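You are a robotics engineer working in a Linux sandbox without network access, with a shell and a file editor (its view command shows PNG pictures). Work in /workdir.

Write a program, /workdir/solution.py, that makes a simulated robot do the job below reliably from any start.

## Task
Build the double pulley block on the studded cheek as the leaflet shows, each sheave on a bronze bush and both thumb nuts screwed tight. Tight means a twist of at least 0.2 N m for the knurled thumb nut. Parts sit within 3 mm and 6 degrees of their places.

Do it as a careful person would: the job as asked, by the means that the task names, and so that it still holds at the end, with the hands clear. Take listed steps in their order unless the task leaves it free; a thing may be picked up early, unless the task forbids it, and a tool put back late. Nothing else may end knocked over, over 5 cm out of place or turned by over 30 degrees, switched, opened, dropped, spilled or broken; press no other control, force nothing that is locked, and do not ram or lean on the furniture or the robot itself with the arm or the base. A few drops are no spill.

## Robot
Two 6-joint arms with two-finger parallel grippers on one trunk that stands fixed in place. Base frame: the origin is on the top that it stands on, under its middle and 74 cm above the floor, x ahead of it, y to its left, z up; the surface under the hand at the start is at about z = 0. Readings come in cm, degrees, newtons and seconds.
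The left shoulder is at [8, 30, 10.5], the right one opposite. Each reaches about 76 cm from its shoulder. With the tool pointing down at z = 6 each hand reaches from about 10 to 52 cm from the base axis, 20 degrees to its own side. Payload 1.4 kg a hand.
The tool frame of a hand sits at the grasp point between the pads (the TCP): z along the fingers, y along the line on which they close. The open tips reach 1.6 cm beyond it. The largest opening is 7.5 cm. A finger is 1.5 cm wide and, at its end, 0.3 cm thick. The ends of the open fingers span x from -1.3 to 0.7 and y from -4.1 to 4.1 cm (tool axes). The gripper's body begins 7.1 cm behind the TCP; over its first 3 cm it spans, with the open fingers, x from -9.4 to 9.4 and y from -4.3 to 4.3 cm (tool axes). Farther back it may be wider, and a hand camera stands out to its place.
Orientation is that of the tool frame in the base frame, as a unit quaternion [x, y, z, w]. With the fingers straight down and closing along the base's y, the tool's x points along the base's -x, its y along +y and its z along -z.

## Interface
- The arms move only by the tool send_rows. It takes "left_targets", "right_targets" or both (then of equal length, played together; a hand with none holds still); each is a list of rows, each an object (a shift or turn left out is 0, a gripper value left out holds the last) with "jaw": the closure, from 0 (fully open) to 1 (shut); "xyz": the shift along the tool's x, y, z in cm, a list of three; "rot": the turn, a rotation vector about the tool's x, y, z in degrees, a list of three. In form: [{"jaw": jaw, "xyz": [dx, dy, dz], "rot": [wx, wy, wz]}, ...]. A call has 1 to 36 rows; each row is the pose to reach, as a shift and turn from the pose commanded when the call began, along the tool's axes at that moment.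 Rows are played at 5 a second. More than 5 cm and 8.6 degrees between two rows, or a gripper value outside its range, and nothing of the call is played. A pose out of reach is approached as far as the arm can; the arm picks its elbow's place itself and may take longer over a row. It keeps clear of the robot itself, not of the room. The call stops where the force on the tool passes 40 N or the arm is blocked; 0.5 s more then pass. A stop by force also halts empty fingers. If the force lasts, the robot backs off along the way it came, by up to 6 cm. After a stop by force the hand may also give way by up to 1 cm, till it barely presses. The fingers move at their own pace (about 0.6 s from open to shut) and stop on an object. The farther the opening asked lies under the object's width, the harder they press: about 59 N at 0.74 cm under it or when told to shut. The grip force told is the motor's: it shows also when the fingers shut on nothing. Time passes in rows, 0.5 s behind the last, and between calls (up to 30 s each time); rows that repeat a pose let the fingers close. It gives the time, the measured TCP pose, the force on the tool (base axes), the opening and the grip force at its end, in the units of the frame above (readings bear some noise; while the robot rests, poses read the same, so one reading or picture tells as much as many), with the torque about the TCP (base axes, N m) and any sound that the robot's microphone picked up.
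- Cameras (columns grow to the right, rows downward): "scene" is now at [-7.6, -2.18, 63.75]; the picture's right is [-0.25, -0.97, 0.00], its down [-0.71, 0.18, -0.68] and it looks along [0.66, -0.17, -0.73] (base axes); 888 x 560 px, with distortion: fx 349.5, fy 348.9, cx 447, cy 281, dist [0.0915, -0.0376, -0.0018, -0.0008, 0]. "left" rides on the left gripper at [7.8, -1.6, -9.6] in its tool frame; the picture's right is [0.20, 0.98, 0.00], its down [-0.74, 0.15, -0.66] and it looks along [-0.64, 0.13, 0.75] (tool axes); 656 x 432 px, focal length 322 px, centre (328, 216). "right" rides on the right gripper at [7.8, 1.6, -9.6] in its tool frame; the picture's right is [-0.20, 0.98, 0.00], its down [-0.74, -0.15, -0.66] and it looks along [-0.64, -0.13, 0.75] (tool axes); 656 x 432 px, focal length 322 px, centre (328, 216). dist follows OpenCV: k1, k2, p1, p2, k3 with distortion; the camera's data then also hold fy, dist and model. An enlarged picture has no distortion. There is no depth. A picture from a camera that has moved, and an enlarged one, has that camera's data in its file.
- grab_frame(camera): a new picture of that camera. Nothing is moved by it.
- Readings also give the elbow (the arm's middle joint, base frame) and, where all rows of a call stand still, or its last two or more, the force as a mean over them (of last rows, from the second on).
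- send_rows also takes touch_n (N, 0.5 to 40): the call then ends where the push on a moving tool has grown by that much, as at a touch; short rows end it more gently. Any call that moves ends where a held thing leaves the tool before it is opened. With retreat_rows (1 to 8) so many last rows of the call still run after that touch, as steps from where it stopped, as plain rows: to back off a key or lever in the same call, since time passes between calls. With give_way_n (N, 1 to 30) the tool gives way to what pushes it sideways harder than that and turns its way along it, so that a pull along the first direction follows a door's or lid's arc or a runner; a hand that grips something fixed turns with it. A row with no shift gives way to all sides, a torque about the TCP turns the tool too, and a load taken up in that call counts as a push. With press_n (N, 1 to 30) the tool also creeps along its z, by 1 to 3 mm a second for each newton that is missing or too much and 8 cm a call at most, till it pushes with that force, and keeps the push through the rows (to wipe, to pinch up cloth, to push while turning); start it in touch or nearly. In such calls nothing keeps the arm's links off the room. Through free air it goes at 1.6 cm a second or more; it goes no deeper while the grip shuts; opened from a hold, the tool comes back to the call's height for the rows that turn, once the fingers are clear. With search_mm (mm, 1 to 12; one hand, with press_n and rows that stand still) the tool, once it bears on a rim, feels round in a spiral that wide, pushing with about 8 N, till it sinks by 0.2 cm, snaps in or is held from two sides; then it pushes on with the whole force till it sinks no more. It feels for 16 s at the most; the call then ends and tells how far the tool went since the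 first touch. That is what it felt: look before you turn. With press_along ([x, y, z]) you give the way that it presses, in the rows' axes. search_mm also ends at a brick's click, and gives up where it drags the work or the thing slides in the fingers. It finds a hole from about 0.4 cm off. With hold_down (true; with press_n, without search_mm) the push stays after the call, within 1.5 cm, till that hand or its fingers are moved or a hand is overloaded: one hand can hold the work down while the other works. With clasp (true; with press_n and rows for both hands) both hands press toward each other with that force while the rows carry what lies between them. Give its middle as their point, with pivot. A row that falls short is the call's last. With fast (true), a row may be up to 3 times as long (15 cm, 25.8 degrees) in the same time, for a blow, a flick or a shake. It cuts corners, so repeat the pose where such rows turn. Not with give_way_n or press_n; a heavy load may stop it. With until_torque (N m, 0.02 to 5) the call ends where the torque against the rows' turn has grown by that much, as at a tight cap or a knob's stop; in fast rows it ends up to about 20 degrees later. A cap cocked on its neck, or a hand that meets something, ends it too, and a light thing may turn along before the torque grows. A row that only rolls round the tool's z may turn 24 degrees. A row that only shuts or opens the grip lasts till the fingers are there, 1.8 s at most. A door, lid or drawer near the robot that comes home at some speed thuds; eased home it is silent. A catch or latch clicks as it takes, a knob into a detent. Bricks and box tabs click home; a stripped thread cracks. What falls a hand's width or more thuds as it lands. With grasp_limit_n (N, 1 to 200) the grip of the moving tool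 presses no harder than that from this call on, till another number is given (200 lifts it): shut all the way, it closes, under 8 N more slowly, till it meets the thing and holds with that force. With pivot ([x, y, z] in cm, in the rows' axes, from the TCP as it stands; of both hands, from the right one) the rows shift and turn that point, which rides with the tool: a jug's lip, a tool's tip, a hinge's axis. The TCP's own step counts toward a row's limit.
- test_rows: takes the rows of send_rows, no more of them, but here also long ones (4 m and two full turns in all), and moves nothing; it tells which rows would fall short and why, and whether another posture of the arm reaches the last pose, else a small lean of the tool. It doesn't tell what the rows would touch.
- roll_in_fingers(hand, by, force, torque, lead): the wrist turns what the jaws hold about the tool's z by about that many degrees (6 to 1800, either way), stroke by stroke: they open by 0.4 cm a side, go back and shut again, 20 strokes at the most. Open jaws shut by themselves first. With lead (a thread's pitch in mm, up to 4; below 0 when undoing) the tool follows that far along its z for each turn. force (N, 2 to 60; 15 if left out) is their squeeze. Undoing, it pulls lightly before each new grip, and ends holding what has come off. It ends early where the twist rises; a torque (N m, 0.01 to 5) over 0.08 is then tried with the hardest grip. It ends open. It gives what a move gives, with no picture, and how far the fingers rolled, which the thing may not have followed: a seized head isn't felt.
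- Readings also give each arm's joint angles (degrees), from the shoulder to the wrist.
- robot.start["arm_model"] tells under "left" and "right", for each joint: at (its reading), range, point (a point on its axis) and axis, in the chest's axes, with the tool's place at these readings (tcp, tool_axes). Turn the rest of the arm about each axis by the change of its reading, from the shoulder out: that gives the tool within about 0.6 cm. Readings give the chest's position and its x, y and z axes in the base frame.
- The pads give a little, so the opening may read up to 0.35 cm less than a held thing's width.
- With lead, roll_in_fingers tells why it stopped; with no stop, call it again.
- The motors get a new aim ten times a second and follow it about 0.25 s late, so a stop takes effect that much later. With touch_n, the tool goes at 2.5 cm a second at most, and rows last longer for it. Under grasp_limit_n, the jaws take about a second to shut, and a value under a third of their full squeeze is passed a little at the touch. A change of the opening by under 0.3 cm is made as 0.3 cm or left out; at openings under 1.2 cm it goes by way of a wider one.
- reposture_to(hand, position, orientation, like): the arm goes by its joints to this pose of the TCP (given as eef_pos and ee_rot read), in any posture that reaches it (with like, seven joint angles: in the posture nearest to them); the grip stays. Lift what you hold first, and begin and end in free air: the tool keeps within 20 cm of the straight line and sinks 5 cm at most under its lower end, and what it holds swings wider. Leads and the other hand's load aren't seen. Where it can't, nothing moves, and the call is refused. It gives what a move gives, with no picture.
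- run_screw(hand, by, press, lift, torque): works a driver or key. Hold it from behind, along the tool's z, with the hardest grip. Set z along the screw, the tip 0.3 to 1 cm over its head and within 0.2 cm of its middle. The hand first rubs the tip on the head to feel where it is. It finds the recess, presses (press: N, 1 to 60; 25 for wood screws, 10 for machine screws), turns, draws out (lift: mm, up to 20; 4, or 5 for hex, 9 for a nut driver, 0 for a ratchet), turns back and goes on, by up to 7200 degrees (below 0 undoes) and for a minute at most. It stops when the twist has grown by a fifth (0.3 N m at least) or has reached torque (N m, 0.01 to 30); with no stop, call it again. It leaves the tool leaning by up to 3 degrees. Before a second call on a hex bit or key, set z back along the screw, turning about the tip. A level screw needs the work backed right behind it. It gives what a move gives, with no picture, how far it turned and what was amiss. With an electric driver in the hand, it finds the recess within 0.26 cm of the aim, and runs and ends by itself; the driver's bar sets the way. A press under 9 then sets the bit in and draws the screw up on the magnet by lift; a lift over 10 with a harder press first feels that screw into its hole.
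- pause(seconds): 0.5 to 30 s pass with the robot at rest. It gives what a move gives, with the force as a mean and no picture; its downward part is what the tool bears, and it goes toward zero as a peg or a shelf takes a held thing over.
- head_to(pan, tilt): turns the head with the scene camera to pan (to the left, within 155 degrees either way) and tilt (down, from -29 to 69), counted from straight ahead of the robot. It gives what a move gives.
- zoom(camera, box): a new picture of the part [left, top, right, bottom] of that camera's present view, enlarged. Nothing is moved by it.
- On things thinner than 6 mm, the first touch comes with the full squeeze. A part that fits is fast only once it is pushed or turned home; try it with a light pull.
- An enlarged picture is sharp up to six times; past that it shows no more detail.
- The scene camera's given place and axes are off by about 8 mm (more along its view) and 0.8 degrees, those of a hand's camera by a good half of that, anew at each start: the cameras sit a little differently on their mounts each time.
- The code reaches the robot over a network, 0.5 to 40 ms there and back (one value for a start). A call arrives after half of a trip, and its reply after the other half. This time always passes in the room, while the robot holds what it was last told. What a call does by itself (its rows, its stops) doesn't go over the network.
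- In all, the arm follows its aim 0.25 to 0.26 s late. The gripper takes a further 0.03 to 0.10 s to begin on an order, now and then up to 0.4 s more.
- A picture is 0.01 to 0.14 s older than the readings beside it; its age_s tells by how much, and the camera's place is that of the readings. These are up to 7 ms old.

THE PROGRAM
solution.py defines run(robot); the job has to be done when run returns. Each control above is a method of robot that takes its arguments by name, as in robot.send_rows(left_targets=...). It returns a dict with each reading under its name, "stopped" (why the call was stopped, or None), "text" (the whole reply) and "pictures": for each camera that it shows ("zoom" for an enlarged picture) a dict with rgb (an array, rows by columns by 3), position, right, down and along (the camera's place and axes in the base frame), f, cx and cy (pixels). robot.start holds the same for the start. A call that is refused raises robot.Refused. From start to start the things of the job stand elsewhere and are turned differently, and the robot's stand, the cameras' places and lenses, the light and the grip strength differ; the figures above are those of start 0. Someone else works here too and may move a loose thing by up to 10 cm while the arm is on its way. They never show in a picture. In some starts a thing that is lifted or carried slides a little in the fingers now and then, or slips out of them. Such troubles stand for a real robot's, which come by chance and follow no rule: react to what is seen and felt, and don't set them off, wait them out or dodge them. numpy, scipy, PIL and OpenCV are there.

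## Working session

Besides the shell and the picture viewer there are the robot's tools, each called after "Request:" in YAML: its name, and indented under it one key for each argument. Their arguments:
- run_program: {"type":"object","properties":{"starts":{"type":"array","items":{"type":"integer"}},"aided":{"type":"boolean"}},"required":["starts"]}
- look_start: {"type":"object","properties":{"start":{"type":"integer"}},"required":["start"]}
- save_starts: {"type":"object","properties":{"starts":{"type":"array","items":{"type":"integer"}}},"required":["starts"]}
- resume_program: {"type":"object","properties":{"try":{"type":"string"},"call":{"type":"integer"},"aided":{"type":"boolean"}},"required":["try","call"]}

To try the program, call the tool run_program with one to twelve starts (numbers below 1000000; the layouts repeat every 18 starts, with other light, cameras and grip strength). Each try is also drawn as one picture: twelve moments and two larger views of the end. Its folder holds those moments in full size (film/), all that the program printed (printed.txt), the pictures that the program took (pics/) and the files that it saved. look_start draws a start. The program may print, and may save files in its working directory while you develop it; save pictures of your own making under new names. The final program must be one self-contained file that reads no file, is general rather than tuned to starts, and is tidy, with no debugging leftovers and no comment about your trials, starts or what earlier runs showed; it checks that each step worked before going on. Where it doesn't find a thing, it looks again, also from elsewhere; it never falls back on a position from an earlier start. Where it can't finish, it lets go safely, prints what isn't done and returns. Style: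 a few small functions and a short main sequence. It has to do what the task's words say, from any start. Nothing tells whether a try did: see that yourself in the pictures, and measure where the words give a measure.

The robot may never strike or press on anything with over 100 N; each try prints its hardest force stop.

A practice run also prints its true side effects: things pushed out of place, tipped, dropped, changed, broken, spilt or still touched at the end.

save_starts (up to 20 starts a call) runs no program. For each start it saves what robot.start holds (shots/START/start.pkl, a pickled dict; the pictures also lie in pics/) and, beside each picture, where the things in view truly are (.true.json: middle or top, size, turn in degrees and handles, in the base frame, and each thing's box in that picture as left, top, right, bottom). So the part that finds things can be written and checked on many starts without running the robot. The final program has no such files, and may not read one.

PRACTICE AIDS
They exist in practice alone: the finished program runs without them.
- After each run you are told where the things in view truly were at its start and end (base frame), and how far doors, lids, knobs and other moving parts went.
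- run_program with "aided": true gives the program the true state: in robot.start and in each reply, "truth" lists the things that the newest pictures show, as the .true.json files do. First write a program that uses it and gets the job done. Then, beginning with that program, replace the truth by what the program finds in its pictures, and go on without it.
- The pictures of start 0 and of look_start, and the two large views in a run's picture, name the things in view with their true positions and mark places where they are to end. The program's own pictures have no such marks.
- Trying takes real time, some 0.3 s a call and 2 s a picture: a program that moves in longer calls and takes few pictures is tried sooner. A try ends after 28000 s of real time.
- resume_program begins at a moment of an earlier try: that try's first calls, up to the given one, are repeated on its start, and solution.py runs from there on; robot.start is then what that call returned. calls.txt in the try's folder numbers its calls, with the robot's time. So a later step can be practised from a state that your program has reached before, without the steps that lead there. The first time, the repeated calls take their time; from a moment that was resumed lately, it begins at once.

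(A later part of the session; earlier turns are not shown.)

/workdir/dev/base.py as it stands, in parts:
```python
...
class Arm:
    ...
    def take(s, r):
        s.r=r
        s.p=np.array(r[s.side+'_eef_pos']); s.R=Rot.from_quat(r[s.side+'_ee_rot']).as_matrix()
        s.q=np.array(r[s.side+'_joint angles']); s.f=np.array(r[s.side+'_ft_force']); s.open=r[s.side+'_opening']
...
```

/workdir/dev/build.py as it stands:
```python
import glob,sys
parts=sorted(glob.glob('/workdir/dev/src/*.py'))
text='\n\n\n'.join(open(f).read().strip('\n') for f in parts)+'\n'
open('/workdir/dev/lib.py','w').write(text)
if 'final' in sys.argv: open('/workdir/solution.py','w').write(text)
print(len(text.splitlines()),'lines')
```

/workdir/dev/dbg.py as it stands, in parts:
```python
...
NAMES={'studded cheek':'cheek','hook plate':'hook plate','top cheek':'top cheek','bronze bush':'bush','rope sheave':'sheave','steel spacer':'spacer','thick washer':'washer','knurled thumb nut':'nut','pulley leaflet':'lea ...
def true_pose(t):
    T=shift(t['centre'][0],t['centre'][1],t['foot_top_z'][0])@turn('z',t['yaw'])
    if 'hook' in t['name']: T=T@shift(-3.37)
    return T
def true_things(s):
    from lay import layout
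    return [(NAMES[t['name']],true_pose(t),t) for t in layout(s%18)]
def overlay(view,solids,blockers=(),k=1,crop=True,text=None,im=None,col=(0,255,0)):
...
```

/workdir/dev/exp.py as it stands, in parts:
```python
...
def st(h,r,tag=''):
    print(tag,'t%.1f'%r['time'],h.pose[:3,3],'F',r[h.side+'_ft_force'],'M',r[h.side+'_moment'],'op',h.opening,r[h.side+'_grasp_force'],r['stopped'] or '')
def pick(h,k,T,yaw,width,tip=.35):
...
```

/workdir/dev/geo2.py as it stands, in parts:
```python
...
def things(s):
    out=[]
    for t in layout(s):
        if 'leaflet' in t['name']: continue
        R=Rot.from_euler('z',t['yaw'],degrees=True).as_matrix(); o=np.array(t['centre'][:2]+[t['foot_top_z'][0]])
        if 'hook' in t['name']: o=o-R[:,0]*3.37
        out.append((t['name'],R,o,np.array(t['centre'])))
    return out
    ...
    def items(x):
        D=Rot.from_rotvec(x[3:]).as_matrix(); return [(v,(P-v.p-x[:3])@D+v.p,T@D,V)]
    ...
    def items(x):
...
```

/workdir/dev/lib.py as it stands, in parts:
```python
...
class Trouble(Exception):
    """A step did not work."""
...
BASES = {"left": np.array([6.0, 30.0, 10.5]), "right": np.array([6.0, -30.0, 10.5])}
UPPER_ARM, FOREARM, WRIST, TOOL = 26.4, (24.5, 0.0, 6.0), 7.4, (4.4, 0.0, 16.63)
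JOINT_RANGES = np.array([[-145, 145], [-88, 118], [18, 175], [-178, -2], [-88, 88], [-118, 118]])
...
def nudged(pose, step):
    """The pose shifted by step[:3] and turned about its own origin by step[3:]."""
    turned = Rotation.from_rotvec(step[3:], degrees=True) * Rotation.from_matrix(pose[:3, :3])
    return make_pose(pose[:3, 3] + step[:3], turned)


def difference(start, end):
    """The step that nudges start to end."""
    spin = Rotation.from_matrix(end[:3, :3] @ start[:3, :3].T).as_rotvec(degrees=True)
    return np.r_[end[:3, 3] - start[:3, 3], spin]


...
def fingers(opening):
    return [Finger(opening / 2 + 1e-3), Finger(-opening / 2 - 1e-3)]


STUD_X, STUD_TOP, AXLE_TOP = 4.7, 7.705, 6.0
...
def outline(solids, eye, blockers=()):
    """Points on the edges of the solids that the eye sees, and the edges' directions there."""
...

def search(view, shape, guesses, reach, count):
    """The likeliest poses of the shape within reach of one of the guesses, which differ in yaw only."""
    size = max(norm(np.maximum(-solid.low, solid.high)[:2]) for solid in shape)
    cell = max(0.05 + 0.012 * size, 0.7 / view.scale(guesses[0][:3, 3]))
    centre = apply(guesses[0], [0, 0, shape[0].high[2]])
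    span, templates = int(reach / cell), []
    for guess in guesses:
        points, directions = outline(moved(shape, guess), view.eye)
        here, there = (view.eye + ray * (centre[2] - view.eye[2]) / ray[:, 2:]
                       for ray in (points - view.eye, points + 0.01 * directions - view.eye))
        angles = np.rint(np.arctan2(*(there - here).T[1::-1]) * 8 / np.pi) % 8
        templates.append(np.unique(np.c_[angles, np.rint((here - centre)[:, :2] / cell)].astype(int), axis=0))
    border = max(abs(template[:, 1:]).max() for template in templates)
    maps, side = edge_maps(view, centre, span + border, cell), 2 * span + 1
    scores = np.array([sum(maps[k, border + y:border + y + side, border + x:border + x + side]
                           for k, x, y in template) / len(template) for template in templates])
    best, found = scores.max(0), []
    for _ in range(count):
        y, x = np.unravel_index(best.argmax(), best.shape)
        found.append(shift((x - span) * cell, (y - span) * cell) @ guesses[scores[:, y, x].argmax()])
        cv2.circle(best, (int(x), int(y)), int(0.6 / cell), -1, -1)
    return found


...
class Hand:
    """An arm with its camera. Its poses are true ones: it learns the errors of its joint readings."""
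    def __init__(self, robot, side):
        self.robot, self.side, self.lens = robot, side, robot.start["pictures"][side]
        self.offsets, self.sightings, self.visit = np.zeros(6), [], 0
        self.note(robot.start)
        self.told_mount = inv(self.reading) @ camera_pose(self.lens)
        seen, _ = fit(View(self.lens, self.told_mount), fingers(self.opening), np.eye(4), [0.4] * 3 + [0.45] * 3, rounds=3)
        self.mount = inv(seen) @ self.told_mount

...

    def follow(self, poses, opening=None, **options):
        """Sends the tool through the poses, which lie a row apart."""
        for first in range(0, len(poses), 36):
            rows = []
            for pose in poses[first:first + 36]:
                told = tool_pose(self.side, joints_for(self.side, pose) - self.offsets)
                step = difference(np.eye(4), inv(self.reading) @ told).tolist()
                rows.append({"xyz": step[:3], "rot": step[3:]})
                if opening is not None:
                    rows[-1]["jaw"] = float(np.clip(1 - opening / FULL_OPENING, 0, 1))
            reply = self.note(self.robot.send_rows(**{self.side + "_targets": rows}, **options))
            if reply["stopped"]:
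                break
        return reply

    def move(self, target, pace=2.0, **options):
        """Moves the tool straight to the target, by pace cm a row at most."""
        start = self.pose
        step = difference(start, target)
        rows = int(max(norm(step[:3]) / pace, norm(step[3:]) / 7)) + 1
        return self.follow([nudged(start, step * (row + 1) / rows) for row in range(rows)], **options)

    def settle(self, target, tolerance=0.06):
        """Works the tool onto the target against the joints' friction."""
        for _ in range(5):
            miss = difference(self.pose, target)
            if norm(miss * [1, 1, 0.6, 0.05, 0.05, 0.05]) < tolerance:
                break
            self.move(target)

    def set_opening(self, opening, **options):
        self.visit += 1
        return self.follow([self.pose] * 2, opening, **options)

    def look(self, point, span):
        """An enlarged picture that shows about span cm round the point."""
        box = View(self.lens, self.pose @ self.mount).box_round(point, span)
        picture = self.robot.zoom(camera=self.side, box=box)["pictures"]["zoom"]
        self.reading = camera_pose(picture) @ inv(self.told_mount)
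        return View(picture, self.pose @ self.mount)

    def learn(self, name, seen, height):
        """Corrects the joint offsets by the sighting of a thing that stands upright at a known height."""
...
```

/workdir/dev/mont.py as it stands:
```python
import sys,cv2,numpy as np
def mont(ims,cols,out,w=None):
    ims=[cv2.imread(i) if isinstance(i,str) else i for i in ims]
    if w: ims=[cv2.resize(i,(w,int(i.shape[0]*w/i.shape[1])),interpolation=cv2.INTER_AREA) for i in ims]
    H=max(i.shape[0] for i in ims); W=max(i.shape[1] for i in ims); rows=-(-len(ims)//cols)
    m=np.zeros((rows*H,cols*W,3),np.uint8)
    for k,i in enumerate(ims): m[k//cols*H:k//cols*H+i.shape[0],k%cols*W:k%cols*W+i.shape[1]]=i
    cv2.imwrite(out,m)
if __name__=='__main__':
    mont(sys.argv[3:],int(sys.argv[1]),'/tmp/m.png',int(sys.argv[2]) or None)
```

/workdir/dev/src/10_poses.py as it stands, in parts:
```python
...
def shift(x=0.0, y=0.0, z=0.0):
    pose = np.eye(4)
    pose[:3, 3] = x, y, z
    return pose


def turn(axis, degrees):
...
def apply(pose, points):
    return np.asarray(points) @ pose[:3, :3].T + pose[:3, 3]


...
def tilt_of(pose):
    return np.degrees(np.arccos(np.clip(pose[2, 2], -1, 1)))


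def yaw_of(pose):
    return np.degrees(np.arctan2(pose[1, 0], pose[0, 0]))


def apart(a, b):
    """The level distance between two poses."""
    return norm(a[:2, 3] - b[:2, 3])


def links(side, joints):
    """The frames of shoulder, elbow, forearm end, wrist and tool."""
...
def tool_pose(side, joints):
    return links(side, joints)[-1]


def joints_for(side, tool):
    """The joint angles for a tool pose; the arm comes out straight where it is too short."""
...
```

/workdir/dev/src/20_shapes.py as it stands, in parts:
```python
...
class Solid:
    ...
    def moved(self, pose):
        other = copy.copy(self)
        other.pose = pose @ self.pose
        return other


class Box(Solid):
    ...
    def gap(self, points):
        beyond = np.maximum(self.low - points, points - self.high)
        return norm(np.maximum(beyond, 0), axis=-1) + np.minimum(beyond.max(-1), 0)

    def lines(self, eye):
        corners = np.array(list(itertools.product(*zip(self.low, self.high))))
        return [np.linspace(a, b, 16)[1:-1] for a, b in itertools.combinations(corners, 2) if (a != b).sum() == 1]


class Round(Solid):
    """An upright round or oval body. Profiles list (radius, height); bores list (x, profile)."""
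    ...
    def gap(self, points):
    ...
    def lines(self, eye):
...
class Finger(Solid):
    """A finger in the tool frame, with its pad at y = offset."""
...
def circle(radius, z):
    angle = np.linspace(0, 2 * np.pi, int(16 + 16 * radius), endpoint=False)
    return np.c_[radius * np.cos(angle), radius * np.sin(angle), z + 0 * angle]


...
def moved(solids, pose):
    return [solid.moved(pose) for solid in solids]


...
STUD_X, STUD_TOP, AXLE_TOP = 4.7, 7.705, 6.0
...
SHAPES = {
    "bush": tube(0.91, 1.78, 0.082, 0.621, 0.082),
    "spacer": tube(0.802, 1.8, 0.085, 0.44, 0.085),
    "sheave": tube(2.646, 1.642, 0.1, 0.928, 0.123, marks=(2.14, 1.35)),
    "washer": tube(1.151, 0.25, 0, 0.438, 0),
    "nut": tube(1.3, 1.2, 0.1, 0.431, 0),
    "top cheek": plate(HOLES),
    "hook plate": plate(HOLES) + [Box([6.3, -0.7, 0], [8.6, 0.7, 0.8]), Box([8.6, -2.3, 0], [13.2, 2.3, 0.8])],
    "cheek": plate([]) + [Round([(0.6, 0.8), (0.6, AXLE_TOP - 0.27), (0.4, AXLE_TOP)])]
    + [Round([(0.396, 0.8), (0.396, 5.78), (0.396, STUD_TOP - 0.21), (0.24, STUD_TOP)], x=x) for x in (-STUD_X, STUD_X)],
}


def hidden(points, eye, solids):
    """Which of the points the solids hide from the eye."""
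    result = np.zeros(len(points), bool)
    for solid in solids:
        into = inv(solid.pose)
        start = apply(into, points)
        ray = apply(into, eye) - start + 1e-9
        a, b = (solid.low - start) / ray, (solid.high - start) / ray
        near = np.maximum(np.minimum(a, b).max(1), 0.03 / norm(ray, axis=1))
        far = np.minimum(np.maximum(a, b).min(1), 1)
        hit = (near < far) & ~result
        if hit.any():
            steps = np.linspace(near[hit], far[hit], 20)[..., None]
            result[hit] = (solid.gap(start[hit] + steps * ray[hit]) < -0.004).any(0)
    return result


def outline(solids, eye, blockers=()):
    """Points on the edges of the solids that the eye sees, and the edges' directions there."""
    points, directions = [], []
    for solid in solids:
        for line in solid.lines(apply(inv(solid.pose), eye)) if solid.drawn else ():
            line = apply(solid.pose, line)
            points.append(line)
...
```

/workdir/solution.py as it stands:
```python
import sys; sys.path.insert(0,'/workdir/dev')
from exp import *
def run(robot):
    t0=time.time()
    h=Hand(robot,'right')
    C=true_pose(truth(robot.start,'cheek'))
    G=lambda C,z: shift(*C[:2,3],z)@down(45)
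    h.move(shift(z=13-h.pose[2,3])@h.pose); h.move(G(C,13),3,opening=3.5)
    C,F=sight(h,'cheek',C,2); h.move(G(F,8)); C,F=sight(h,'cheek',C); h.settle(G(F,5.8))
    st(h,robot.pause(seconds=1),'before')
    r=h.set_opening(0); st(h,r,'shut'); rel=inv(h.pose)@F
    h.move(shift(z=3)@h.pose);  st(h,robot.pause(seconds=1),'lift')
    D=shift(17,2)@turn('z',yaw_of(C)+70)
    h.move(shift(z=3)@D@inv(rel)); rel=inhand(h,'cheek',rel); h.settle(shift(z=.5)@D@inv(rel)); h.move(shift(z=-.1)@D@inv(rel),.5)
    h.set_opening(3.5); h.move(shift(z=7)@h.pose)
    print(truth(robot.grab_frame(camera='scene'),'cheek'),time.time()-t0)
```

View /tmp/m.png

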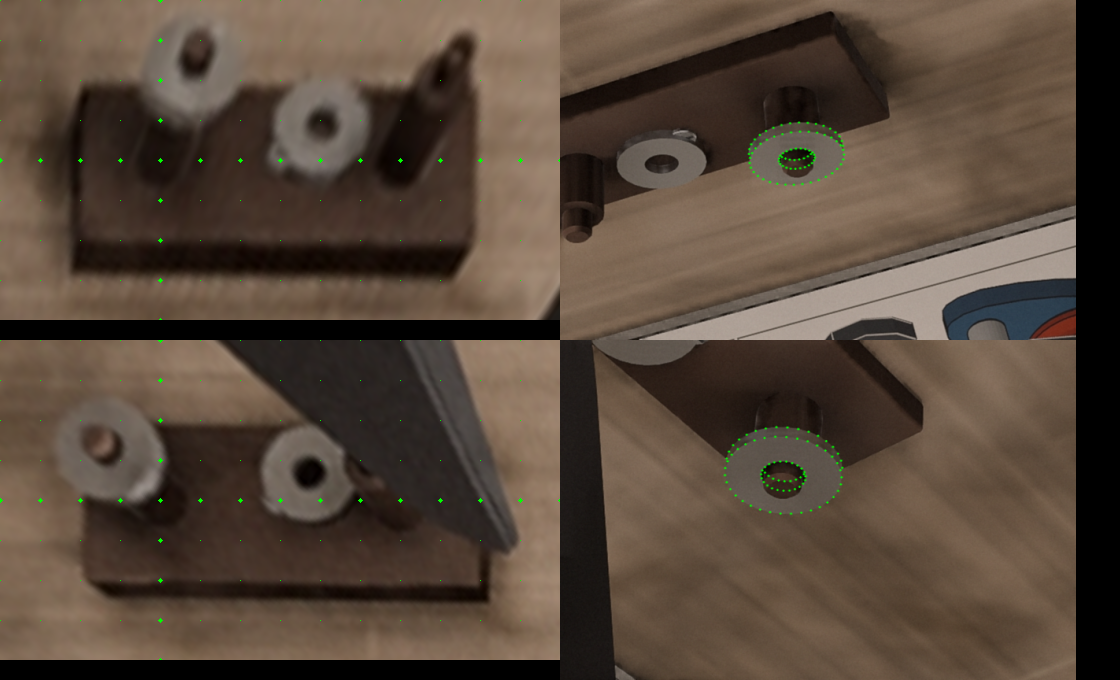

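```bash
cd /workdir/dev; python3 - <<'E'
s=open('src/20_shapes.py').read()
s=s.replace('''for x in (-STUD_X, STUD_X)],
}
''','''for x in (-STUD_X, STUD_X)],
    "stand": [Box([-5, -2, 0], [5, 2, 0.8], drawn=True)]
    + [Round(profile, x=x) for x in (-3, 3) for profile in ([(0.6, 0.8), (0.6, 2.2)], [(0.33, 2.2), (0.33, 2.9)])],
    "rack": [Box([-7, -3.6, 0], [13.7, 12.2, 0.8])] + [Box([x - 0.6, -3.6, 0], [x + 0.6, 12.2, 1.8]) for x in (-2, 4.2)],
    "leaflet": [Box([-21, 0, 0], [21, 6, 29.7]).moved(turn("x", -26.8)), Box([-21, 5, 0], [21, 20, 10]),
                Box([-200, 19, 0], [200, 60, 100])],
    "pole": [Round([(radius, 0), (radius, height)]) for radius, height in ((5.3, 1.2), (3.6, 6), (2.4, 70))],
}
PLATES = ("cheek", "hook plate", "top cheek")


class Thing:
    def __init__(self, kind, pose):
        self.kind, self.pose, self.shape = kind, pose, list(SHAPES[kind])

    @property
    def solids(self):
        return moved(self.shape, self.pose)


def height_of(kind):
    return max(solid.high[2] for solid in SHAPES[kind])


def gripped_width(kind):
    return 2 * SHAPES[kind][kind == "cheek"].high[1]
''')
open('src/20_shapes.py','w').write(s)
E
cat > src/50_plan.py <<'E'
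# ---------------------------------------------------------------- planning

PARKED = np.array([0.0, -35.0, 130.0, -15.0, 0.0, 0.0])
PAD = np.array([-0.1, 0.0, 1.05])
DOWN = turn("y", 180)


@functools.lru_cache(maxsize=None)
def hand_balls(side, opening):
    """Balls (x, y, z, radius) that cover the hand and a margin round it, in the tool frame."""
    balls = []
    for z in (1.6, 1.2, 0.7, 0.1, -0.6, -1.4, -2.2, -3.1, -4.0, -4.8, -5.6):
        back, thick = (np.interp(z, Finger.HEIGHTS, sizes) for sizes in (Finger.BACKS, Finger.THICKS))
        for x, y in itertools.product(np.linspace(back, Finger.FRONT, int(3 + 0.5 * (1.6 - z))), (0, thick)):
            balls += [(x, sign * (opening / 2 + y), z, 0.08 + 0.06 * (1.6 - z)) for sign in (-1, 1)]
    balls += [(x, y, -7.6, 1.8) for x in np.linspace(-9, -0.5, 5) for y in np.linspace(-3.3, 3.3, 4)]
    balls += [(-4.4, 0, z, 3.6) for z in (-11, -14, -17)]
    balls += list(np.linspace((0, 0, -12.5, 1.2), (7.8, 1.6 if side == "right" else -1.6, -9.6, 1.7), 5))
    return np.array(balls)


def load_balls(kind, held):
    """Balls that cover a held part and a margin round it, in the tool frame."""
    points = np.vstack([apply(held @ solid.pose, line[::3]) for solid in SHAPES[kind] for line in solid.lines([99, 0, 0])])
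    return np.c_[points, np.full(len(points), 0.5)]


def body(side, joints, balls):
    """The balls of hand and forearm in the base frame."""
    _, elbow, forearm, wrist, tool = links(side, joints)
    arm = np.vstack([np.linspace(elbow[:3, 3], forearm[:3, 3], 5), apply(forearm, [[0, 0, -WRIST], [4, 0, -WRIST]])])
    return np.vstack([np.c_[apply(tool, balls[:, :3]), balls[:, 3]], np.c_[arm, np.full(len(arm), 4.6)]])


def crowding(bodies, solids):
    """For each body a cost that grows as it nears the solids, and is endless where it touches."""
    bodies = np.asarray(bodies)
    cost = np.where((bodies[..., 2] > bodies[..., 3]).all(1), 0.0, np.inf)
    for solid in solids:
        points, reach = apply(inv(solid.pose), bodies[..., :3]), bodies[..., 3:] + 1.5
        near = ((points > solid.low - reach) & (points < solid.high + reach)).all(-1)
        gaps = np.full(near.shape, 1.5)
        gaps[near] = solid.gap(points[near]) - bodies[near, 3]
        cost += np.where(gaps.min(1) > 0, (1.5 - gaps.min(1)) ** 2, np.inf)
    return cost


def robot_solids(side):
    """The arm's own foot and the other arm, parked."""
    x, y, _ = BASES[side]
    return [Round([(5.0, 0), (5.0, 14)]).moved(shift(x, y)), Box([-20, -9, 0], [22, 9, 50]).moved(shift(x, -y))]


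def rate(side, options, balls, solids):
    """The cost of each option, a list of tool poses that the arm has to take."""
    joints = np.array([[joints_for(side, pose) for pose in poses] for poses in options])
    slacks = np.array([min(map(slack, postures)) for postures in joints])
    costs = np.where(slacks > 0, 0.02 * np.maximum(10 - slacks, 0) ** 2 + 0.002 * abs(joints[:, 0, 5]), np.inf)
    usable = np.isfinite(costs)
    for postures in np.swapaxes(joints[usable], 0, 1) if usable.any() else ():
        costs[usable] += crowding([body(side, posture, balls) for posture in postures], solids + robot_solids(side))
    return costs


def grasp_for(thing, yaw, lean):
    """A tool pose in the thing's frame that puts the pads on its middle, as far as what it lies on allows."""
    raised = thing.pose[2, 3] > 1.2 or tilt_of(thing.pose) > 20
    corner = (1.6 - PAD[2]) * np.cos(np.radians(lean)) + 0.6 * abs(np.sin(np.radians(lean)))
    height = 4.8 if thing.kind == "cheek" else max(height_of(thing.kind) / 2, 0 if raised else corner + 0.2)
    return shift(z=height) @ turn("z", yaw) @ turn("y", -lean) @ DOWN @ shift(*-PAD)


def hover_for(thing, grasp):
    """The grasp drawn back along the fingers until they are above all low things."""
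    rise = max(thing.pose[2, 3] + height_of(thing.kind), 2.6) + 1.5 - apply(grasp, [0, 0, 1.6])[2]
    return grasp @ shift(z=-rise / max(-grasp[2, 2], 0.5))


def approach_opening(kind):
    return min(gripped_width(kind) + 1.3, 7.1)


def pick_options(thing, solids):
    """The ways to pick the thing up as (cost, side, grasp in the thing's frame), the best first."""
    yaws = (0, 180) if thing.kind in PLATES[1:] else range(0, 360, 10)
    ways = [(grasp_for(thing, yaw, lean), lean) for yaw in yaws
            for lean in (0, 6, 12, 18, 24, 30, 35, 40, 44, 47, -10, -20, -30, -40)]
    ways = [(local, lean) for local, lean in ways if abs((thing.pose @ local)[2, 1]) < 0.15]
    paths = [[pose, shift(z=1) @ pose, hover_for(thing, pose)] for pose in (thing.pose @ local for local, _ in ways)]
    options = []
    for side, base in BASES.items():
        costs = rate(side, paths, hand_balls(side, approach_opening(thing.kind)), solids)
        costs += 0.03 * norm(thing.pose[:2, 3] - base[:2])
        options += [(cost + 0.1 * abs(lean), side, local) for cost, (local, lean) in zip(costs, ways) if cost < np.inf]
    return sorted(options, key=lambda option: option[0])


def resting_height(held):
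    """How far above its seat a held part is let go, so that the fingertips stay clear."""
    return max(0.25 - apply(inv(held), [[-0.6, 0, 1.6], [0.6, 0, 1.6]])[:, 2].min(), 0.1)


def viewing_pose(kind, over):
    """The tool pose from which the camera sees the block past the held part."""
    return shift(*(-7 * over[:2, 0] / norm(over[:2, 0]) if kind in PLATES else (0, 0)), 0.7) @ over


def seat_option(side, kind, held, seat, solids):
    """The best turn of the seat about its axis for putting the held part on it, or None."""
    yaws = (0, 180) if kind in PLATES else range(0, 360, 10)
    paths = []
    for yaw in yaws:
        low = seat @ turn("z", yaw) @ inv(held)
        over = shift(z=(2.0 if kind == "cheek" else STUD_TOP + 0.5) - seat[2, 3]) @ low
        paths.append([shift(z=resting_height(held)) @ low, over, viewing_pose(kind, over)])
    costs = rate(side, paths, hand_balls(side, round(gripped_width(kind) + 0.8, 1)), solids)
    if kind == "hook plate":
        hooks = [np.c_[apply(seat @ turn("z", yaw), circle(2.3, 0) + [10.8, 0, 0]), np.full(52, 0.7)] for yaw in yaws]
        costs += crowding(hooks, solids)
    return yaws[costs.argmin()] if costs.min() < np.inf else None


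def route(side, start, goal, balls, solids):
    """Tool poses a row apart along a free way between two postures, as low as possible."""
    def via(joints, height, drawn_in):
        pose = tool_pose(side, joints)
        outward = pose[:2, 3] - BASES[side][:2]
        pose = shift(*(-outward * drawn_in / norm(outward)), max(height - pose[2, 3], 0)) @ pose
        return np.clip(joints_for(side, pose), JOINT_RANGES[:, 0] + 1, JOINT_RANGES[:, 1] - 1)

    top = max(tool_pose(side, start)[2, 3], tool_pose(side, goal)[2, 3])
    solids, best = solids + robot_solids(side), (np.inf, None)
    for rise, first, last in itertools.product((0, 3, 7, 12), (0, 8), (0, 8)):
        corners = [start, via(start, top + rise, first), via(goal, top + rise, last), goal]
        postures = [start]
        for a, b in zip(corners, corners[1:]):
            travel = norm(tool_pose(side, a)[:3, 3] - tool_pose(side, b)[:3, 3])
            spin = abs(b - a)[[0, 5]].sum() + abs((b - a)[1:4].sum()) + abs(b - a)[4]
            postures += list(np.linspace(a, b, int(max(travel / 2.5, spin / 7, abs(b - a)[:3].max() / 4)) + 2)[1:])
        cost = crowding([body(side, posture, balls) for posture in postures[2:]], solids).max()
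        best = min(best, (cost + 0.1 * rise + 0.05 * (first + last), postures), key=lambda way: way[0])
        if best[0] < 0.1 * rise + 0.5:
            break
    if best[0] == np.inf:
        raise Trouble("there is no free way for the arm")
    return [tool_pose(side, posture) for posture in best[1][1:]]


def work_spot(block, solids):
    """The pose for the cheek where both arms reach it and there is room round it; its own if that will do."""
    spots = [block.pose] + [shift(x, y) @ turn("z", yaw) for x in np.arange(16, 33, 1.5)
                            for y in np.arange(-12, 13, 1.5) for yaw in range(0, 180, 15)]
    rim = np.array([[x, y, 0.9] for x, y in ((-5, 0), (-2.5, 1), (0, 1.3), (2.5, 1), (5, 0), (2.5, -1), (0, -1.3), (-2.5, -1))])
    points = np.array([apply(spot, rim) for spot in spots])
    studs = points[:, [0, 4]]
    reach = np.max([norm(studs[..., :2] - base[:2], axis=2).max(1) for base in BASES.values()], axis=0)
    costs = 0.3 * np.maximum(reach - 39, 0) ** 2 + 0.3 * np.maximum(18 - norm(studs, axis=2).min(1), 0) ** 2
    for solid in solids:
        wanted = 14 if solid.high[2] > 8 else 6
        costs += np.maximum(wanted - solid.gap(apply(inv(solid.pose), points)).min(1), 0) ** 2
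    costs[0] -= 2
    return spots[costs.argmin()]
E
python3 build.py; cat >> dbg.py <<'E'
def fake_things(s,noise=0.):
    TH=true_things(s); rng=np.random.default_rng(s); out=[]
    if s%18==8 and sum(k=='washer' for k,_,_ in TH)==1:
        W=[t for k,t,_ in TH if k=='washer'][0]; L=[t for k,t,_ in TH if k=='leaflet'][0]
        TH.append(('washer',shift(*(L[:3,0]*4.6))@shift(0,0,-1.4)@W,{'tilt':44,'centre':[0,0,1.6]}))
    L=[t for k,t,_ in TH if k=='leaflet'][0]; W=sorted([t for k,t,_ in TH if k=='washer'],key=lambda t:-t[2,3])
    d=W[1][:3,3]-W[0][:3,3]; u=L[:3,0]*np.sign(d@L[:3,0]); S=shift(*(W[0][:3,3]+3*u)[:2])@turn('z',np.degrees(np.arctan2(u[1],u[0])))
    for k,T,t in TH:
        if k=='leaflet': T=T@shift(0,-9.65)
        if k=='washer' and t['tilt']>20: T=shift(T[0,3],T[1,3],1.6)@turn('z',yaw_of(S))@turn('y',-44)@shift(z=-.125)
        elif k=='washer': T[2,3]=2.2 if T[2,3]>2 else .8
        elif k in PLATES[1:]: T[2,3]=1.8
        else: T[2,3]=0
        out.append(Thing(k,T))
        if k=='hook plate': out.append(Thing('rack',shift(z=-1.8)@T))
    out.append(Thing('stand',S))
    e=rng.normal(0,noise,2)
    for t in out: t.pose=shift(*e)@t.pose
    return out+[Thing('pole',np.eye(4))]
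STEPS=[('bush',0,.8),('sheave',0,.8),('spacer',1,.8),('spacer',-1,.8),('hook plate',0,2.6),('bush',0,3.4),('sheave',0,3.4),('spacer',1,3.4),('spacer',-1,3.4),('top cheek',0,5.2),('washer',1,6),('washer',-1,6),('nut',1,7),('nut',-1,7)]
E
cat > t4.py <<'E'
from dbg import *
for s in map(int,sys.argv[1:]):
    t0=time.time(); things=fake_things(s); B=[t for t in things if t.kind=='cheek'][0]; out=[]
    others=lambda *x:[so for t in things if t not in x for so in t.solids]
    spot=work_spot(B,others(B))
    if spot is not B.pose:
        o=pick_options(B,others(B)); out.append('MOVE(%.0f,%.0f,%.0f)%s'%(*spot[:2,3],yaw_of(spot),o[0][1][0] if o else 'FAIL')); B.pose=spot
    for k,x,z in STEPS:
        t=min((t for t in things if t.kind==k),key=lambda t:apart(t.pose,B.pose)); seat=shift(x*STUD_X,0,z)
        o=pick_options(t,others(t)); res='NOPICK(%.0f,%.0f)'%tuple(t.pose[:2,3]) if not o else 'NOSEAT'; yaw=0
        for n,(c,side,G) in enumerate(o[:12]):
            y=seat_option(side,k,inv(G),B.pose@seat,others(t))
            if y is not None:
                yaw=y; lean=180-tilt_of(G); res='%s%.0f/%.1f'%(side[0],lean,c)+('#%d'%n if n else '')
                hv=joints_for(side,hover_for(t,t.pose@G)); ov=viewing_pose(k,shift(z=STUD_TOP+.5-z)@B.pose@seat@turn('z',y)@G)
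                hb=hand_balls(side,approach_opening(k))
                try: route(side,PARKED,hv,hb,others())
                except Trouble: res+='NOWAY1'
                try: route(side,hv,joints_for(side,ov),np.vstack([hand_balls(side,gripped_width(k)),load_balls(k,inv(G))]),others(t))
                except Trouble: res+='NOWAY2'
                break
        out.append(k[:2]+':'+res); things.remove(t); B.shape+=moved(SHAPES[k],seat@turn('z',yaw))
    print(s,' '.join(out),'%.0fs'%(time.time()-t0),flush=True)
E
cd /workdir; export OMP_NUM_THREADS=1; python3 -c "
import sys; sys.path.insert(0,'dev')
from dbg import *
print([f[:3,3] for f in links('right',PARKED)])"; python3 dev/t4.py 0 1 2 3 4 5 6 7 8 > /tmp/a & python3 dev/t4.py 9 10 11 12 13 14 15 16 17 > /tmp/b; wait; cat /tmp/a /tmp/b
```

```text
691 lines
[array([  8. , -30. ,  10.5]), array([ -7.14, -30.  ,  32.13]), array([ 17.79, -30.  ,  35.97]), array([ 19.07, -30.  ,  28.68]), array([ 17.63, -30.  ,  11.54])]
0 bu:r0/0.9 sh:r0/1.1 sp:r0/1.1 sp:l0/0.9 ho:r6/3.1#2 bu:l10/2.9 sh:l0/1.1 sp:l0/3.1 sp:r0/1.5 to:r6/2.4#2 wa:r0/2.2 wa:r0/4.0 nu:r0/0.7 nu:r0/1.1 28s
1 bu:r0/0.8 sh:l0/0.6 sp:r0/0.9 sp:r0/1.1 ho:r12/4.3 bu:r0/0.7 sh:r0/1.2 sp:r0/0.8 sp:r0/0.9 to:r24/5.5 wa:r0/2.1 wa:r6/2.8 nu:r0/1.0 nu:r24/4.1 31s
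2 MOVE(20,-3,45)r bu:l0/1.2 sh:l0/1.0 sp:l0/0.9 sp:r0/1.7 ho:r18/5.1 bu:r0/1.2 sh:r0/1.4 sp:r0/0.9 sp:r24/4.1 to:r40/7.1 wa:l24/6.5 wa:r10/3.9 nu:r0/0.6 nu:r0/1.5 27s
3 MOVE(19,0,75)r bu:l0/0.8 sh:l0/1.2 sp:r0/0.7 sp:l0/0.7 ho:r0/2.4 bu:l20/3.7 sh:l0/0.4 sp:r0/0.9 sp:l0/0.6 to:r0/1.8 wa:r0/2.4 wa:l12/4.9 nu:r0/1.4 nu:r0/1.7 34s
4 MOVE(19,-3,60)r bu:l0/0.5 sh:l0/0.9 sp:r0/0.9 sp:l0/1.3 ho:r0/2.2 bu:l0/1.3 sh:l0/1.5 sp:r0/1.0 sp:l0/1.1 to:r0/1.6 wa:l0/2.3 wa:r0/2.0 nu:r0/0.4 nu:r0/0.5 31s
5 MOVE(19,-3,60)r bu:l0/0.8 sh:l0/1.1 sp:r0/0.9 sp:l0/1.1 ho:r0/2.5 bu:l0/0.7 sh:l0/1.7 sp:l0/1.2 sp:l0/0.9 to:r0/2.2 wa:r0/2.3 wa:r0/2.1 nu:r0/1.2 nu:r0/1.3 31s
6 MOVE(20,6,150)r bu:l0/1.3 sh:l0/0.9 sp:l0/0.5 sp:l0/1.2 ho:r0/2.9 bu:r0/1.1 sh:r0/0.9 sp:l0/1.4 sp:l0/0.8 to:r0/1.8 wa:r6/4.3 wa:r0/2.1 nu:r0/0.9 nu:l0/1.7 25s
7 MOVE(18,3,90)r bu:r0/1.0 sh:r0/1.1 sp:l0/0.6 sp:l0/0.6 ho:r6/4.3NOWAY2 bu:r24/4.1 sh:r0/1.1 sp:r0/0.9 sp:l0/1.2 to:r30/5.8 wa:r0/2.6 wa:r24/8.1 nu:r0/0.6 nu:r0/1.2 25s
8 MOVE(25,-3,30)r bu:r0/1.0 sh:r0/1.0 sp:r0/1.4 sp:r0/1.2 ho:r18/5.1 bu:r0/1.6 sh:l0/0.7 sp:r0/1.2 sp:l0/0.4 to:r35/6.4 wa:r10/3.9 wa:r18/6.4 nu:r0/1.0 nu:r0/1.7 22s
9 MOVE(18,-9,15)r bu:r0/1.0 sh:l0/0.8 sp:r0/0.6 sp:r0/1.2 ho:r12/4.5 bu:r0/1.1 sh:r0/0.7 sp:r0/1.1 sp:r0/1.6 to:r24/5.3 wa:r0/4.1 wa:r0/2.1 nu:r0/1.2 nu:r47/6.7 29s
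10 MOVE(24,-2,0)r bu:r0/0.7 sh:l0/0.8 sp:r0/0.8 sp:l0/1.1 ho:r0/3.2 bu:l0/2.3 sh:l0/0.5 sp:l0/1.0 sp:r0/0.9 to:r24/5.1 wa:l0/2.1 wa:r0/4.1 nu:r0/0.9 nu:r0/0.9 32s
11 MOVE(25,2,120)r bu:r0/1.0 sh:l0/0.8 sp:r0/0.7 sp:r0/1.1 ho:r0/3.3 bu:l0/0.9 sh:l0/1.1 sp:l0/1.6 sp:l0/1.3 to:r0/1.8 wa:r0/4.0 wa:r0/2.1 nu:r0/0.5 nu:r0/1.4 33s
12 MOVE(25,3,150)l bu:l0/0.9 sh:l0/0.4 sp:r0/0.9 sp:l0/1.1 ho:r0/2.2 bu:l0/1.4 sh:l0/0.8 sp:r0/0.8 sp:r0/1.4 to:r0/1.6 wa:r0/2.1 wa:r0/1.9 nu:r0/0.7 nu:r0/0.6 32s
13 MOVE(19,-3,60)r bu:l0/1.0 sh:l0/1.2 sp:r0/0.7 sp:l0/0.9 ho:r0/2.4 bu:r0/1.0 sh:l0/0.9 sp:r0/1.1 sp:l0/0.9 to:r0/1.8 wa:r0/2.3 wa:r0/2.1 nu:r0/0.9 nu:r0/1.4 30s
14 MOVE(19,-2,75)r bu:r0/0.6 sh:r10/3.3 sp:r0/0.5 sp:r0/1.0 ho:r0/3.0 bu:r0/1.1 sh:r0/0.4 sp:r0/0.6 sp:l0/1.5 to:r0/2.5 wa:r30/7.5 wa:r0/1.7 nu:r0/1.0 nu:r0/1.0 20s
15 MOVE(22,0,135)r bu:r0/0.9 sh:l0/1.3 sp:l0/0.8 sp:l0/1.0 ho:r0/2.4 bu:r0/0.6 sh:l0/1.5 sp:r0/1.3 sp:l0/1.0 to:r0/1.7 wa:r0/2.4 wa:r0/2.1 nu:l0/1.2 nu:r0/1.3 24s
16 MOVE(19,-2,75)l bu:r0/1.5 sh:l0/1.2 sp:r0/0.6 sp:r0/1.1 ho:r0/2.4 bu:l35/5.3 sh:l0/1.2 sp:l0/1.7 sp:l0/1.1 to:r0/1.7 wa:r0/4.0 wa:r0/2.0 nu:r0/0.7 nu:r0/1.5 19s
17 MOVE(18,8,150)r bu:l0/1.0 sh:l0/1.0 sp:l0/0.7 sp:l0/1.0 ho:r0/3.1 bu:r0/0.9 sh:r0/1.0 sp:r0/4.0NOWAY2 sp:l0/0.7 to:r24/5.0 wa:l0/2.1 wa:r0/3.0 nu:l0/1.2 nu:r0/0.5 31s
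```

```bash
cd /workdir/dev; df -h /workdir | tail -1; python3 - <<'E'
s=open('src/40_hand.py').read()
s=s.replace("miss * [1, 1, 0.6, 0.05, 0.05, 0.05]","miss * [1, 1, 0.5, 0.04, 0.04, 0.06]")
s=s.replace("self.offsets, self.sightings, self.visit = np.zeros(6), [], 0","self.offsets, self.sightings, self.visit = np.zeros(6), [], 0\n        self.load = self.held = None")
s=s.replace('''    def follow(self, poses''','''    @property
    def solids(self):
        """The fingers and what they hold."""
        load = moved(self.load.shape, self.held) if self.load else []
        return moved(fingers(gripped_width(self.load.kind) if self.load else self.opening) + load, self.pose)

    def follow(self, poses''')
open('src/40_hand.py','w').write(s)
E
cat > src/70_job.py <<'E'
# ---------------------------------------------------------------- handling the parts

class Bench:
    """The robot's hands and what is known of the things before it."""

    def __init__(self, robot):
        self.robot, self.things = robot, [Thing("pole", np.eye(4))]
        self.hands = {side: Hand(robot, side) for side in BASES}

    def all(self, kind):
        return [thing for thing in self.things if thing.kind == kind]

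    @property
    def block(self):
        return self.all("cheek")[0]

    def solids(self, *but):
        return [solid for thing in self.things if thing not in but for solid in thing.solids]


def travel(bench, hand, goal, opening=None):
    """Takes the hand to the goal by a free way, with the other arm out of it."""
    for other in bench.hands.values():
        parked = tool_pose(other.side, PARKED)
        if other is not hand and apart(other.pose, parked) > 3:
            drive(bench, other, parked)
    drive(bench, hand, goal, opening)


def drive(bench, hand, goal, opening=None):
    balls = hand_balls(hand.side, round(max(hand.opening, opening or 0), 1))
    if hand.load:
        balls = np.vstack([balls, load_balls(hand.load.kind, hand.held)])
    way = route(hand.side, hand.joints, joints_for(hand.side, goal), balls, bench.solids(hand.load))
    stopped = hand.follow(way, opening)["stopped"]
    if stopped or norm(difference(hand.pose, goal)[:3]) > 3:
        raise Trouble(f"the {hand.side} arm did not get there ({stopped})")
    hand.settle(goal, 0.4)


def middle_of(thing):
    return apply(thing.pose, [0, 0, height_of(thing.kind) / 2])


def spread_for(kind, shifted, tilted):
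    return [shifted] * 3 + [tilted, tilted, tilted if kind in PLATES else 0]


def sight(bench, hand, thing, reach=0.0):
    """Measures the thing's pose with the hand's camera; it may lie within reach of where it was."""
    view = hand.look(middle_of(thing), 2.4 * thing.shape[0].high[0] + 2 * reach + 2)
    blockers = hand.solids + bench.solids(thing, hand.load)
    yaws = (-8, -4, 0, 4, 8) if thing.kind in PLATES else (0,)
    guesses = [nudged(thing.pose, [0, 0, 0, 0, 0, yaw]) for yaw in yaws]
    guesses = search(view, thing.shape, guesses, reach, 3, blockers) if reach else [thing.pose]
    fits = [fit(view, thing.shape, guess, spread_for(thing.kind, 0.2, 2), blockers) for guess in guesses]
    pose, quality = max(fits, key=lambda result: result[1])
    if quality < 0.5:
        raise Trouble(f"the {thing.kind} is not where it was")
    if tilt_of(thing.pose) < 8:
        pose = hand.learn(id(thing), pose, min(LEVELS, key=lambda level: abs(level - thing.pose[2, 3])))
    drift = pose[:2, 3] - thing.pose[:2, 3]
    thing.pose = pose
    return drift


def check_hold(bench, hand):
    """Measures how the load sits in the fingers."""
    kind = hand.load.kind
    if not -0.6 < hand.opening - gripped_width(kind) < 0.3:
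        raise Trouble(f"the {kind} is not in the fingers")
    pose = hand.pose @ hand.held
    view = hand.look(apply(pose, [0, 0, height_of(kind) / 2]), 2.4 * SHAPES[kind][0].high[0] + 2)
    pose, quality = fit(view, SHAPES[kind], hand.pose @ hand.held, spread_for(kind, 0.2, 3), hand.solids[:2])
    if quality < 0.45:
        raise Trouble(f"the {kind} has shifted in the fingers")
    hand.held = inv(hand.pose) @ pose


def choose_grasp(bench, thing, seat):
    """The hand and the grasp that serve both for picking the thing up and for putting it on its seat."""
    solids = bench.solids(thing)
    for _, side, local in pick_options(thing, solids)[:25]:
        if seat_option(side, thing.kind, inv(local), seat, solids) is not None:
            return bench.hands[side], local
    raise Trouble(f"there is no way to grip the {thing.kind}")


def pick(bench, thing, seat):
    """Picks the thing up in a way that suits the seat, and gives the hand that holds it."""
    for _ in range(3):
        hand, local = choose_grasp(bench, thing, seat)
        travel(bench, hand, hover_for(thing, thing.pose @ local), approach_opening(thing.kind))
        drift = sight(bench, hand, thing, 2.5)
        for other in bench.things:
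            if other is not thing and other.kind not in ("pole", "cheek"):
                other.pose = shift(*drift) @ other.pose
        if norm(drift) < 0.7:
            break
    hand.settle(hover_for(thing, thing.pose @ local), 0.15)
    sight(bench, hand, thing)
    grasp = thing.pose @ local
    hand.move(shift(z=0.3) @ grasp, 1.0)
    hand.settle(grasp, 0.08)
    if thing.kind == "washer" and thing.pose[2, 3] < 1.2 and tilt_of(thing.pose) < 20:
        hand.move(shift(z=-0.45) @ grasp)
    before = hand.pose
    hand.set_opening(0)
    hand.load, hand.held = thing, inv(before) @ thing.pose
    hand.held[1, 3] = 0
    hand.move(shift(z=1.4) @ grasp, 0.7)
    hand.settle(hover_for(thing, grasp), 0.3)
    check_hold(bench, hand)
    return hand


def let_go(hand, rise):
    """Opens the fingers a little and lifts them straight up."""
    hand.set_opening(gripped_width(hand.load.kind) + 0.8)
    hand.load.pose, hand.load = hand.pose @ hand.held, None
    hand.move(shift(z=rise) @ hand.pose, 1.5)


def thread_on(bench, hand, seat, entry):
    """Lowers the load over the tip of its stud, axle or bush, which stands entry cm above the seat."""
    def aim(height):
        return bench.block.pose @ shift(z=height) @ seat @ inv(hand.held)

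    for _ in range(4):
        hand.settle(viewing_pose(hand.load.kind, aim(entry + 0.5), 0.6), 0.15)
        check_hold(bench, hand)
        sight(bench, hand, bench.block)
        hand.move(aim(entry + 0.5), 1.0)
        hand.settle(aim(entry + 0.3), 0.05)
        depth = min(0.7, entry)
        for _ in range(2):
            hand.move(aim(entry - depth), 0.4)
            if difference(aim(entry), hand.pose)[2] < -0.35:
                return aim
        hand.settle(aim(entry + 0.7), 0.2)
    raise Trouble(f"the {hand.load.kind} does not go on")


def put_on(bench, hand, seat, entry):
    """Carries the load to the block, lowers it to its seat there and checks that it lies on it."""
    thing, block = hand.load, bench.block
    yaw = seat_option(hand.side, thing.kind, hand.held, block.pose @ seat, bench.solids(thing))
    if yaw is None:
        raise Trouble(f"there is no way to put the {thing.kind} on")
    seat = seat @ turn("z", yaw)
    over = block.pose @ shift(z=STUD_TOP + 0.5 - seat[2, 3]) @ seat @ inv(hand.held)
    travel(bench, hand, viewing_pose(thing.kind, over))
    sight(bench, hand, block, 2.5)
    hand.settle(viewing_pose(thing.kind, block.pose @ shift(z=STUD_TOP + 0.5 - seat[2, 3]) @ seat @ inv(hand.held)), 0.2)
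    aim = thread_on(bench, hand, seat, entry)
    rest = aim(resting_height(hand.held))
    hand.move(rest, 0.8)
    hand.settle(rest, 0.15)
    let_go(hand, STUD_TOP + 1.2 - apply(hand.pose, [0, 0, 1.6])[2])
    bench.things.remove(thing)
    block.shape += moved(thing.shape, seat)
    sight(bench, hand, block)


def move_cheek(bench):
    """Brings the cheek to a free place that both arms reach."""
    spot = work_spot(bench.block, bench.solids(bench.block))
    if spot is bench.block.pose:
        return
    hand = pick(bench, bench.block, spot)
    yaw = seat_option(hand.side, "cheek", hand.held, spot, bench.solids(bench.block))
    travel(bench, hand, shift(z=3) @ spot @ turn("z", yaw) @ inv(hand.held))
    check_hold(bench, hand)
    down = spot @ turn("z", yaw) @ inv(hand.held)
    hand.settle(shift(z=0.5) @ down, 0.2)
    hand.move(shift(z=-0.4) @ down, 0.4)
    let_go(hand, 4.5)
    sight(bench, hand, bench.block, 1.0)
E
python3 - <<'E'
s=open('/workdir/dev/src/50_plan.py').read()
s=s.replace('''def viewing_pose(kind, over):''','''def viewing_pose(kind, over, share=1.0):''').replace("-7 * over[:2, 0]","-7 * share * over[:2, 0]").replace("(0, 0)), 0.7) @ over","(0, 0)), 0.5 * share) @ over")
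open('/workdir/dev/src/50_plan.py','w').write(s)
s=open('/workdir/dev/src/20_shapes.py').read()
s=s.replace('PLATES = (','LEVELS = (0.0, 0.8, 1.8, 2.2)\nPLATES = (')
open('/workdir/dev/src/20_shapes.py','w').write(s)
s=open('/workdir/dev/src/30_vision.py').read()
s=s.replace("def search(view, shape, guesses, reach, count):","def search(view, shape, guesses, reach, count, blockers=()):").replace("outline(moved(shape, guess), view.eye)","outline(moved(shape, guess), view.eye, blockers)")
open('/workdir/dev/src/30_vision.py','w').write(s)
E
cat > harness.py <<'E'
"""dev harness: logs to log.txt, saves overlays, checkpoints"""
import os; os.environ['OMP_NUM_THREADS']='1'; os.environ['OPENBLAS_NUM_THREADS']='1'
import sys; sys.path.insert(0,'/workdir/dev')
import lib, dbg, re, traceback, inspect
from dbg import *
cv2.setNumThreads(1)
class S: n=0; t=0.; t0=time.time(); truth={}; k=0; last=None
LOG=open('log.txt','w',buffering=1) if 'runs' in os.getcwd() else sys.stdout
def log(*a): print('[%d %.0f]'%(S.n,S.t),*a,file=LOG)
class Rob:
    def __init__(s,r): s.r=r; s.start=r.start; s.Refused=r.Refused
    def __getattr__(s,name):
        f=getattr(s.r,name)
        def call(**k):
            r=f(**k); S.n+=1; S.t=r.get('time',S.t); S.last=r
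            if r.get('stopped'): log('STOPPED',name,r['stopped'])
            return r
        return call
def caller(n=2): return sys._getframe(n).f_code.co_name
def patch():
    fit0=lib.fit
    def fit(view,shape,pose,spread,blockers=(),**k):
        F,q=fit0(view,shape,pose,spread,blockers,**k); best=getattr(view,'best',-1)
        if not hasattr(view,'best'): S.k+=1; view.k=S.k
        if q>best and 'runs' in os.getcwd():
            view.best=q
            try: cv2.imwrite('d%04d.jpg'%S.n,overlay(view,moved(shape,F),blockers,crop=False,text='%d q%.2f'%(S.n,q)),[1,85])
            except Exception as e: pass
            S.q=q
        return F,q
    lib.fit=fit
    sight0=lib.sight
    def sight(bench,hand,thing,*a,**k):
        P=thing.pose
        try: return sight0(bench,hand,thing,*a,**k)
        finally:
            tr=[t for t in S.last.get('truth',[]) if NAMES.get(t['name'])==thing.kind]
            tr=min((true_pose(t) for t in tr),key=lambda T:apart(T,thing.pose),default=None)
            log(' see',hand.side[0],thing.kind,'q%.2f'%S.q,difference(P,thing.pose),'z%.2f tilt%.1f'%(thing.pose[2,3],tilt_of(thing.pose)),'' if tr is None else 'true%s'%(tr[:2,3]-thing.pose[:2,3]))
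    lib.sight=sight
    hold0=lib.check_hold
    def check_hold(bench,hand,*a,**k):
        P=hand.held
        try: return hold0(bench,hand,*a,**k)
        finally: log(' hold','q%.2f'%S.q,difference(P,hand.held),'op',hand.opening)
    lib.check_hold=check_hold
    f0=lib.Hand.follow
    def follow(self,poses,*a,**k):
        r=f0(self,poses,*a,**k)
        log('   mv',self.side[0],len(poses),self.pose[:3,3],'miss',difference(poses[-1],self.pose),'F',r[self.side+'_ft_force'],'Mz',r[self.side+'_moment'][2],'op',self.opening,caller(2) if caller(2) not in('move','set_opening') else caller(3))
        return r
    lib.Hand.follow=follow
def checkpoint(bench,tag):
    r=bench.robot; bench.robot=None
    for h in bench.hands.values(): h.robot=None
    pickle.dump((bench,S.n),open('cp_%s.pkl'%tag,'wb')); bench.robot=r
    for h in bench.hands.values(): h.robot=r
    log('CHECKPOINT',tag,'real %.0f cpu %.0f'%(time.time()-S.t0,time.process_time()),[h.offsets for h in bench.hands.values()])
def restore(f,robot):
    bench,S.n=pickle.load(open(f,'rb')); bench.robot=robot
    for h in bench.hands.values(): h.robot=robot
    return bench
def start_no(): return int(re.search(r'start(\d+)',os.getcwd()).group(1))
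E
python3 build.py; cd /workdir; cat > solution.py <<'E'
import sys; sys.path.insert(0,'/workdir/dev')
from harness import *
def run(robot):
    patch(); robot=Rob(robot); B=lib.Bench(robot); B.things=fake_things(start_no(),.6)
    lib.move_cheek(B); checkpoint(B,'cheek')
    for i,(k,x,z) in enumerate(STEPS[:12]):
        t=min(B.all(k),key=lambda t:apart(t.pose,B.block.pose)); seat=shift(x*STUD_X,0,z); log('STEP',i,k,t.pose[:3,3])
        h=lib.pick(B,t,B.block.pose@seat)
        lib.put_on(B,h,seat,{'bush':AXLE_TOP-z,'sheave':1.78}.get(k,STUD_TOP-z)); checkpoint(B,str(i))
E
```

```text
/dev/vda        252G  1.8G   80G   3% /
879 lines
```

Request:
run_program:
  starts: [0]
  aided: true

```text
start 0: the program crashed; ended at 376 s after 299 calls; force stops 0; side effects: tackle top is still touched; picture: runs/012_start0/film.png
truly, at the start (base frame, cm): studded cheek middle [29.1, -0.1, 3.9], turned 178.0 degrees; hook plate middle [31.5, -37.9, 2.2], turned -90.0 degrees; top cheek middle [40.7, -35.3, 2.2], turned -90.0 degrees; bronze bush middle [19.9, -7.0, 0.9], turned 19.0 degrees; rope sheave middle [38.5, -13.8, 0.8], turned -9.0 degrees; steel spacer middle [51.5, -24.3, 0.9], turned -141.0 degrees; steel spacer middle [25.6, 9.7, 0.9], turned 48.0 degrees; bronze bush middle [51.7, 5.1, 0.9], turned 147.0 degrees; rope sheave middle [42.2, 29.6, 0.8], turned -131.0 degrees; steel spacer middle [42.1, 3.0, 0.9], turned -108.0 degrees; steel spacer middle [36.2, -7.0, 0.9], turned 90.0 degrees; thick washer middle [46.5, -7.0, 2.3], turned -90.0 degrees; thick washer middle [47.1, -10.9, 0.9], turned -89.0 degrees; knurled thumb nut middle [20.9, -14.1, 0.6], turned -69.0 degrees; knurled thumb nut middle [42.5, -23.1, 0.6],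 turned 21.0 degrees; pulley leaflet middle [65.8, -8.9, 13.3], turned -90.0 degrees
truly, at the end (base frame, cm): studded cheek middle [29.2, -0.1, 3.9], turned 178.0 degrees; hook plate middle [32.5, -0.2, 3.0], turned -1.0 degrees; top cheek middle [36.3, -0.2, 8.8], turned -2.0 degrees; steel spacer middle [33.9, -0.2, 4.3], turned 119.0 degrees; bronze bush middle [29.2, -0.1, 4.3], turned 121.0 degrees; rope sheave middle [29.2, -0.1, 4.2], turned -135.0 degrees; steel spacer middle [24.5, 0.1, 4.3], turned -4.0 degrees; thick washer middle [46.5, -7.0, 2.3], turned -90.0 degrees; thick washer middle [47.1, -10.9, 0.9], turned -89.0 degrees; knurled thumb nut middle [20.9, -14.1, 0.6], turned -69.0 degrees; knurled thumb nut middle [42.5, -23.1, 0.6], turned 21.0 degrees; pulley leaflet middle [65.8, -8.9, 13.3], turned -90.0 degrees
Traceback (most recent call last):
  File "solution.py", line 9, in run
    lib.put_on(B,h,seat,{'bush':AXLE_TOP-z,'sheave':1.78}.get(k,STUD_TOP-z)); checkpoint(B,str(i))
    ~~~~~~~~~~^^^^^^^^^^^^^^^^^^^^^^^^^^^^^^^^^^^^^^^^^^^^^^^^^^^^^^^^^^^^^^
  File "/workdir/dev/lib.py", line 854, in put_on
    sight(bench, hand, block, 2.5)
    ~~~~~^^^^^^^^^^^^^^^^^^^^^^^^^
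  File "/workdir/dev/harness.py", line 35, in sight
    try: return sight0(bench,hand,thing,*a,**k)
                ~~~~~~^^^^^^^^^^^^^^^^^^^^^^^^^
  File "/workdir/dev/lib.py", line 760, in sight
    raise Trouble(f"the {thing.kind} is not where it was")
lib.Trouble: the cheek is not where it was
```

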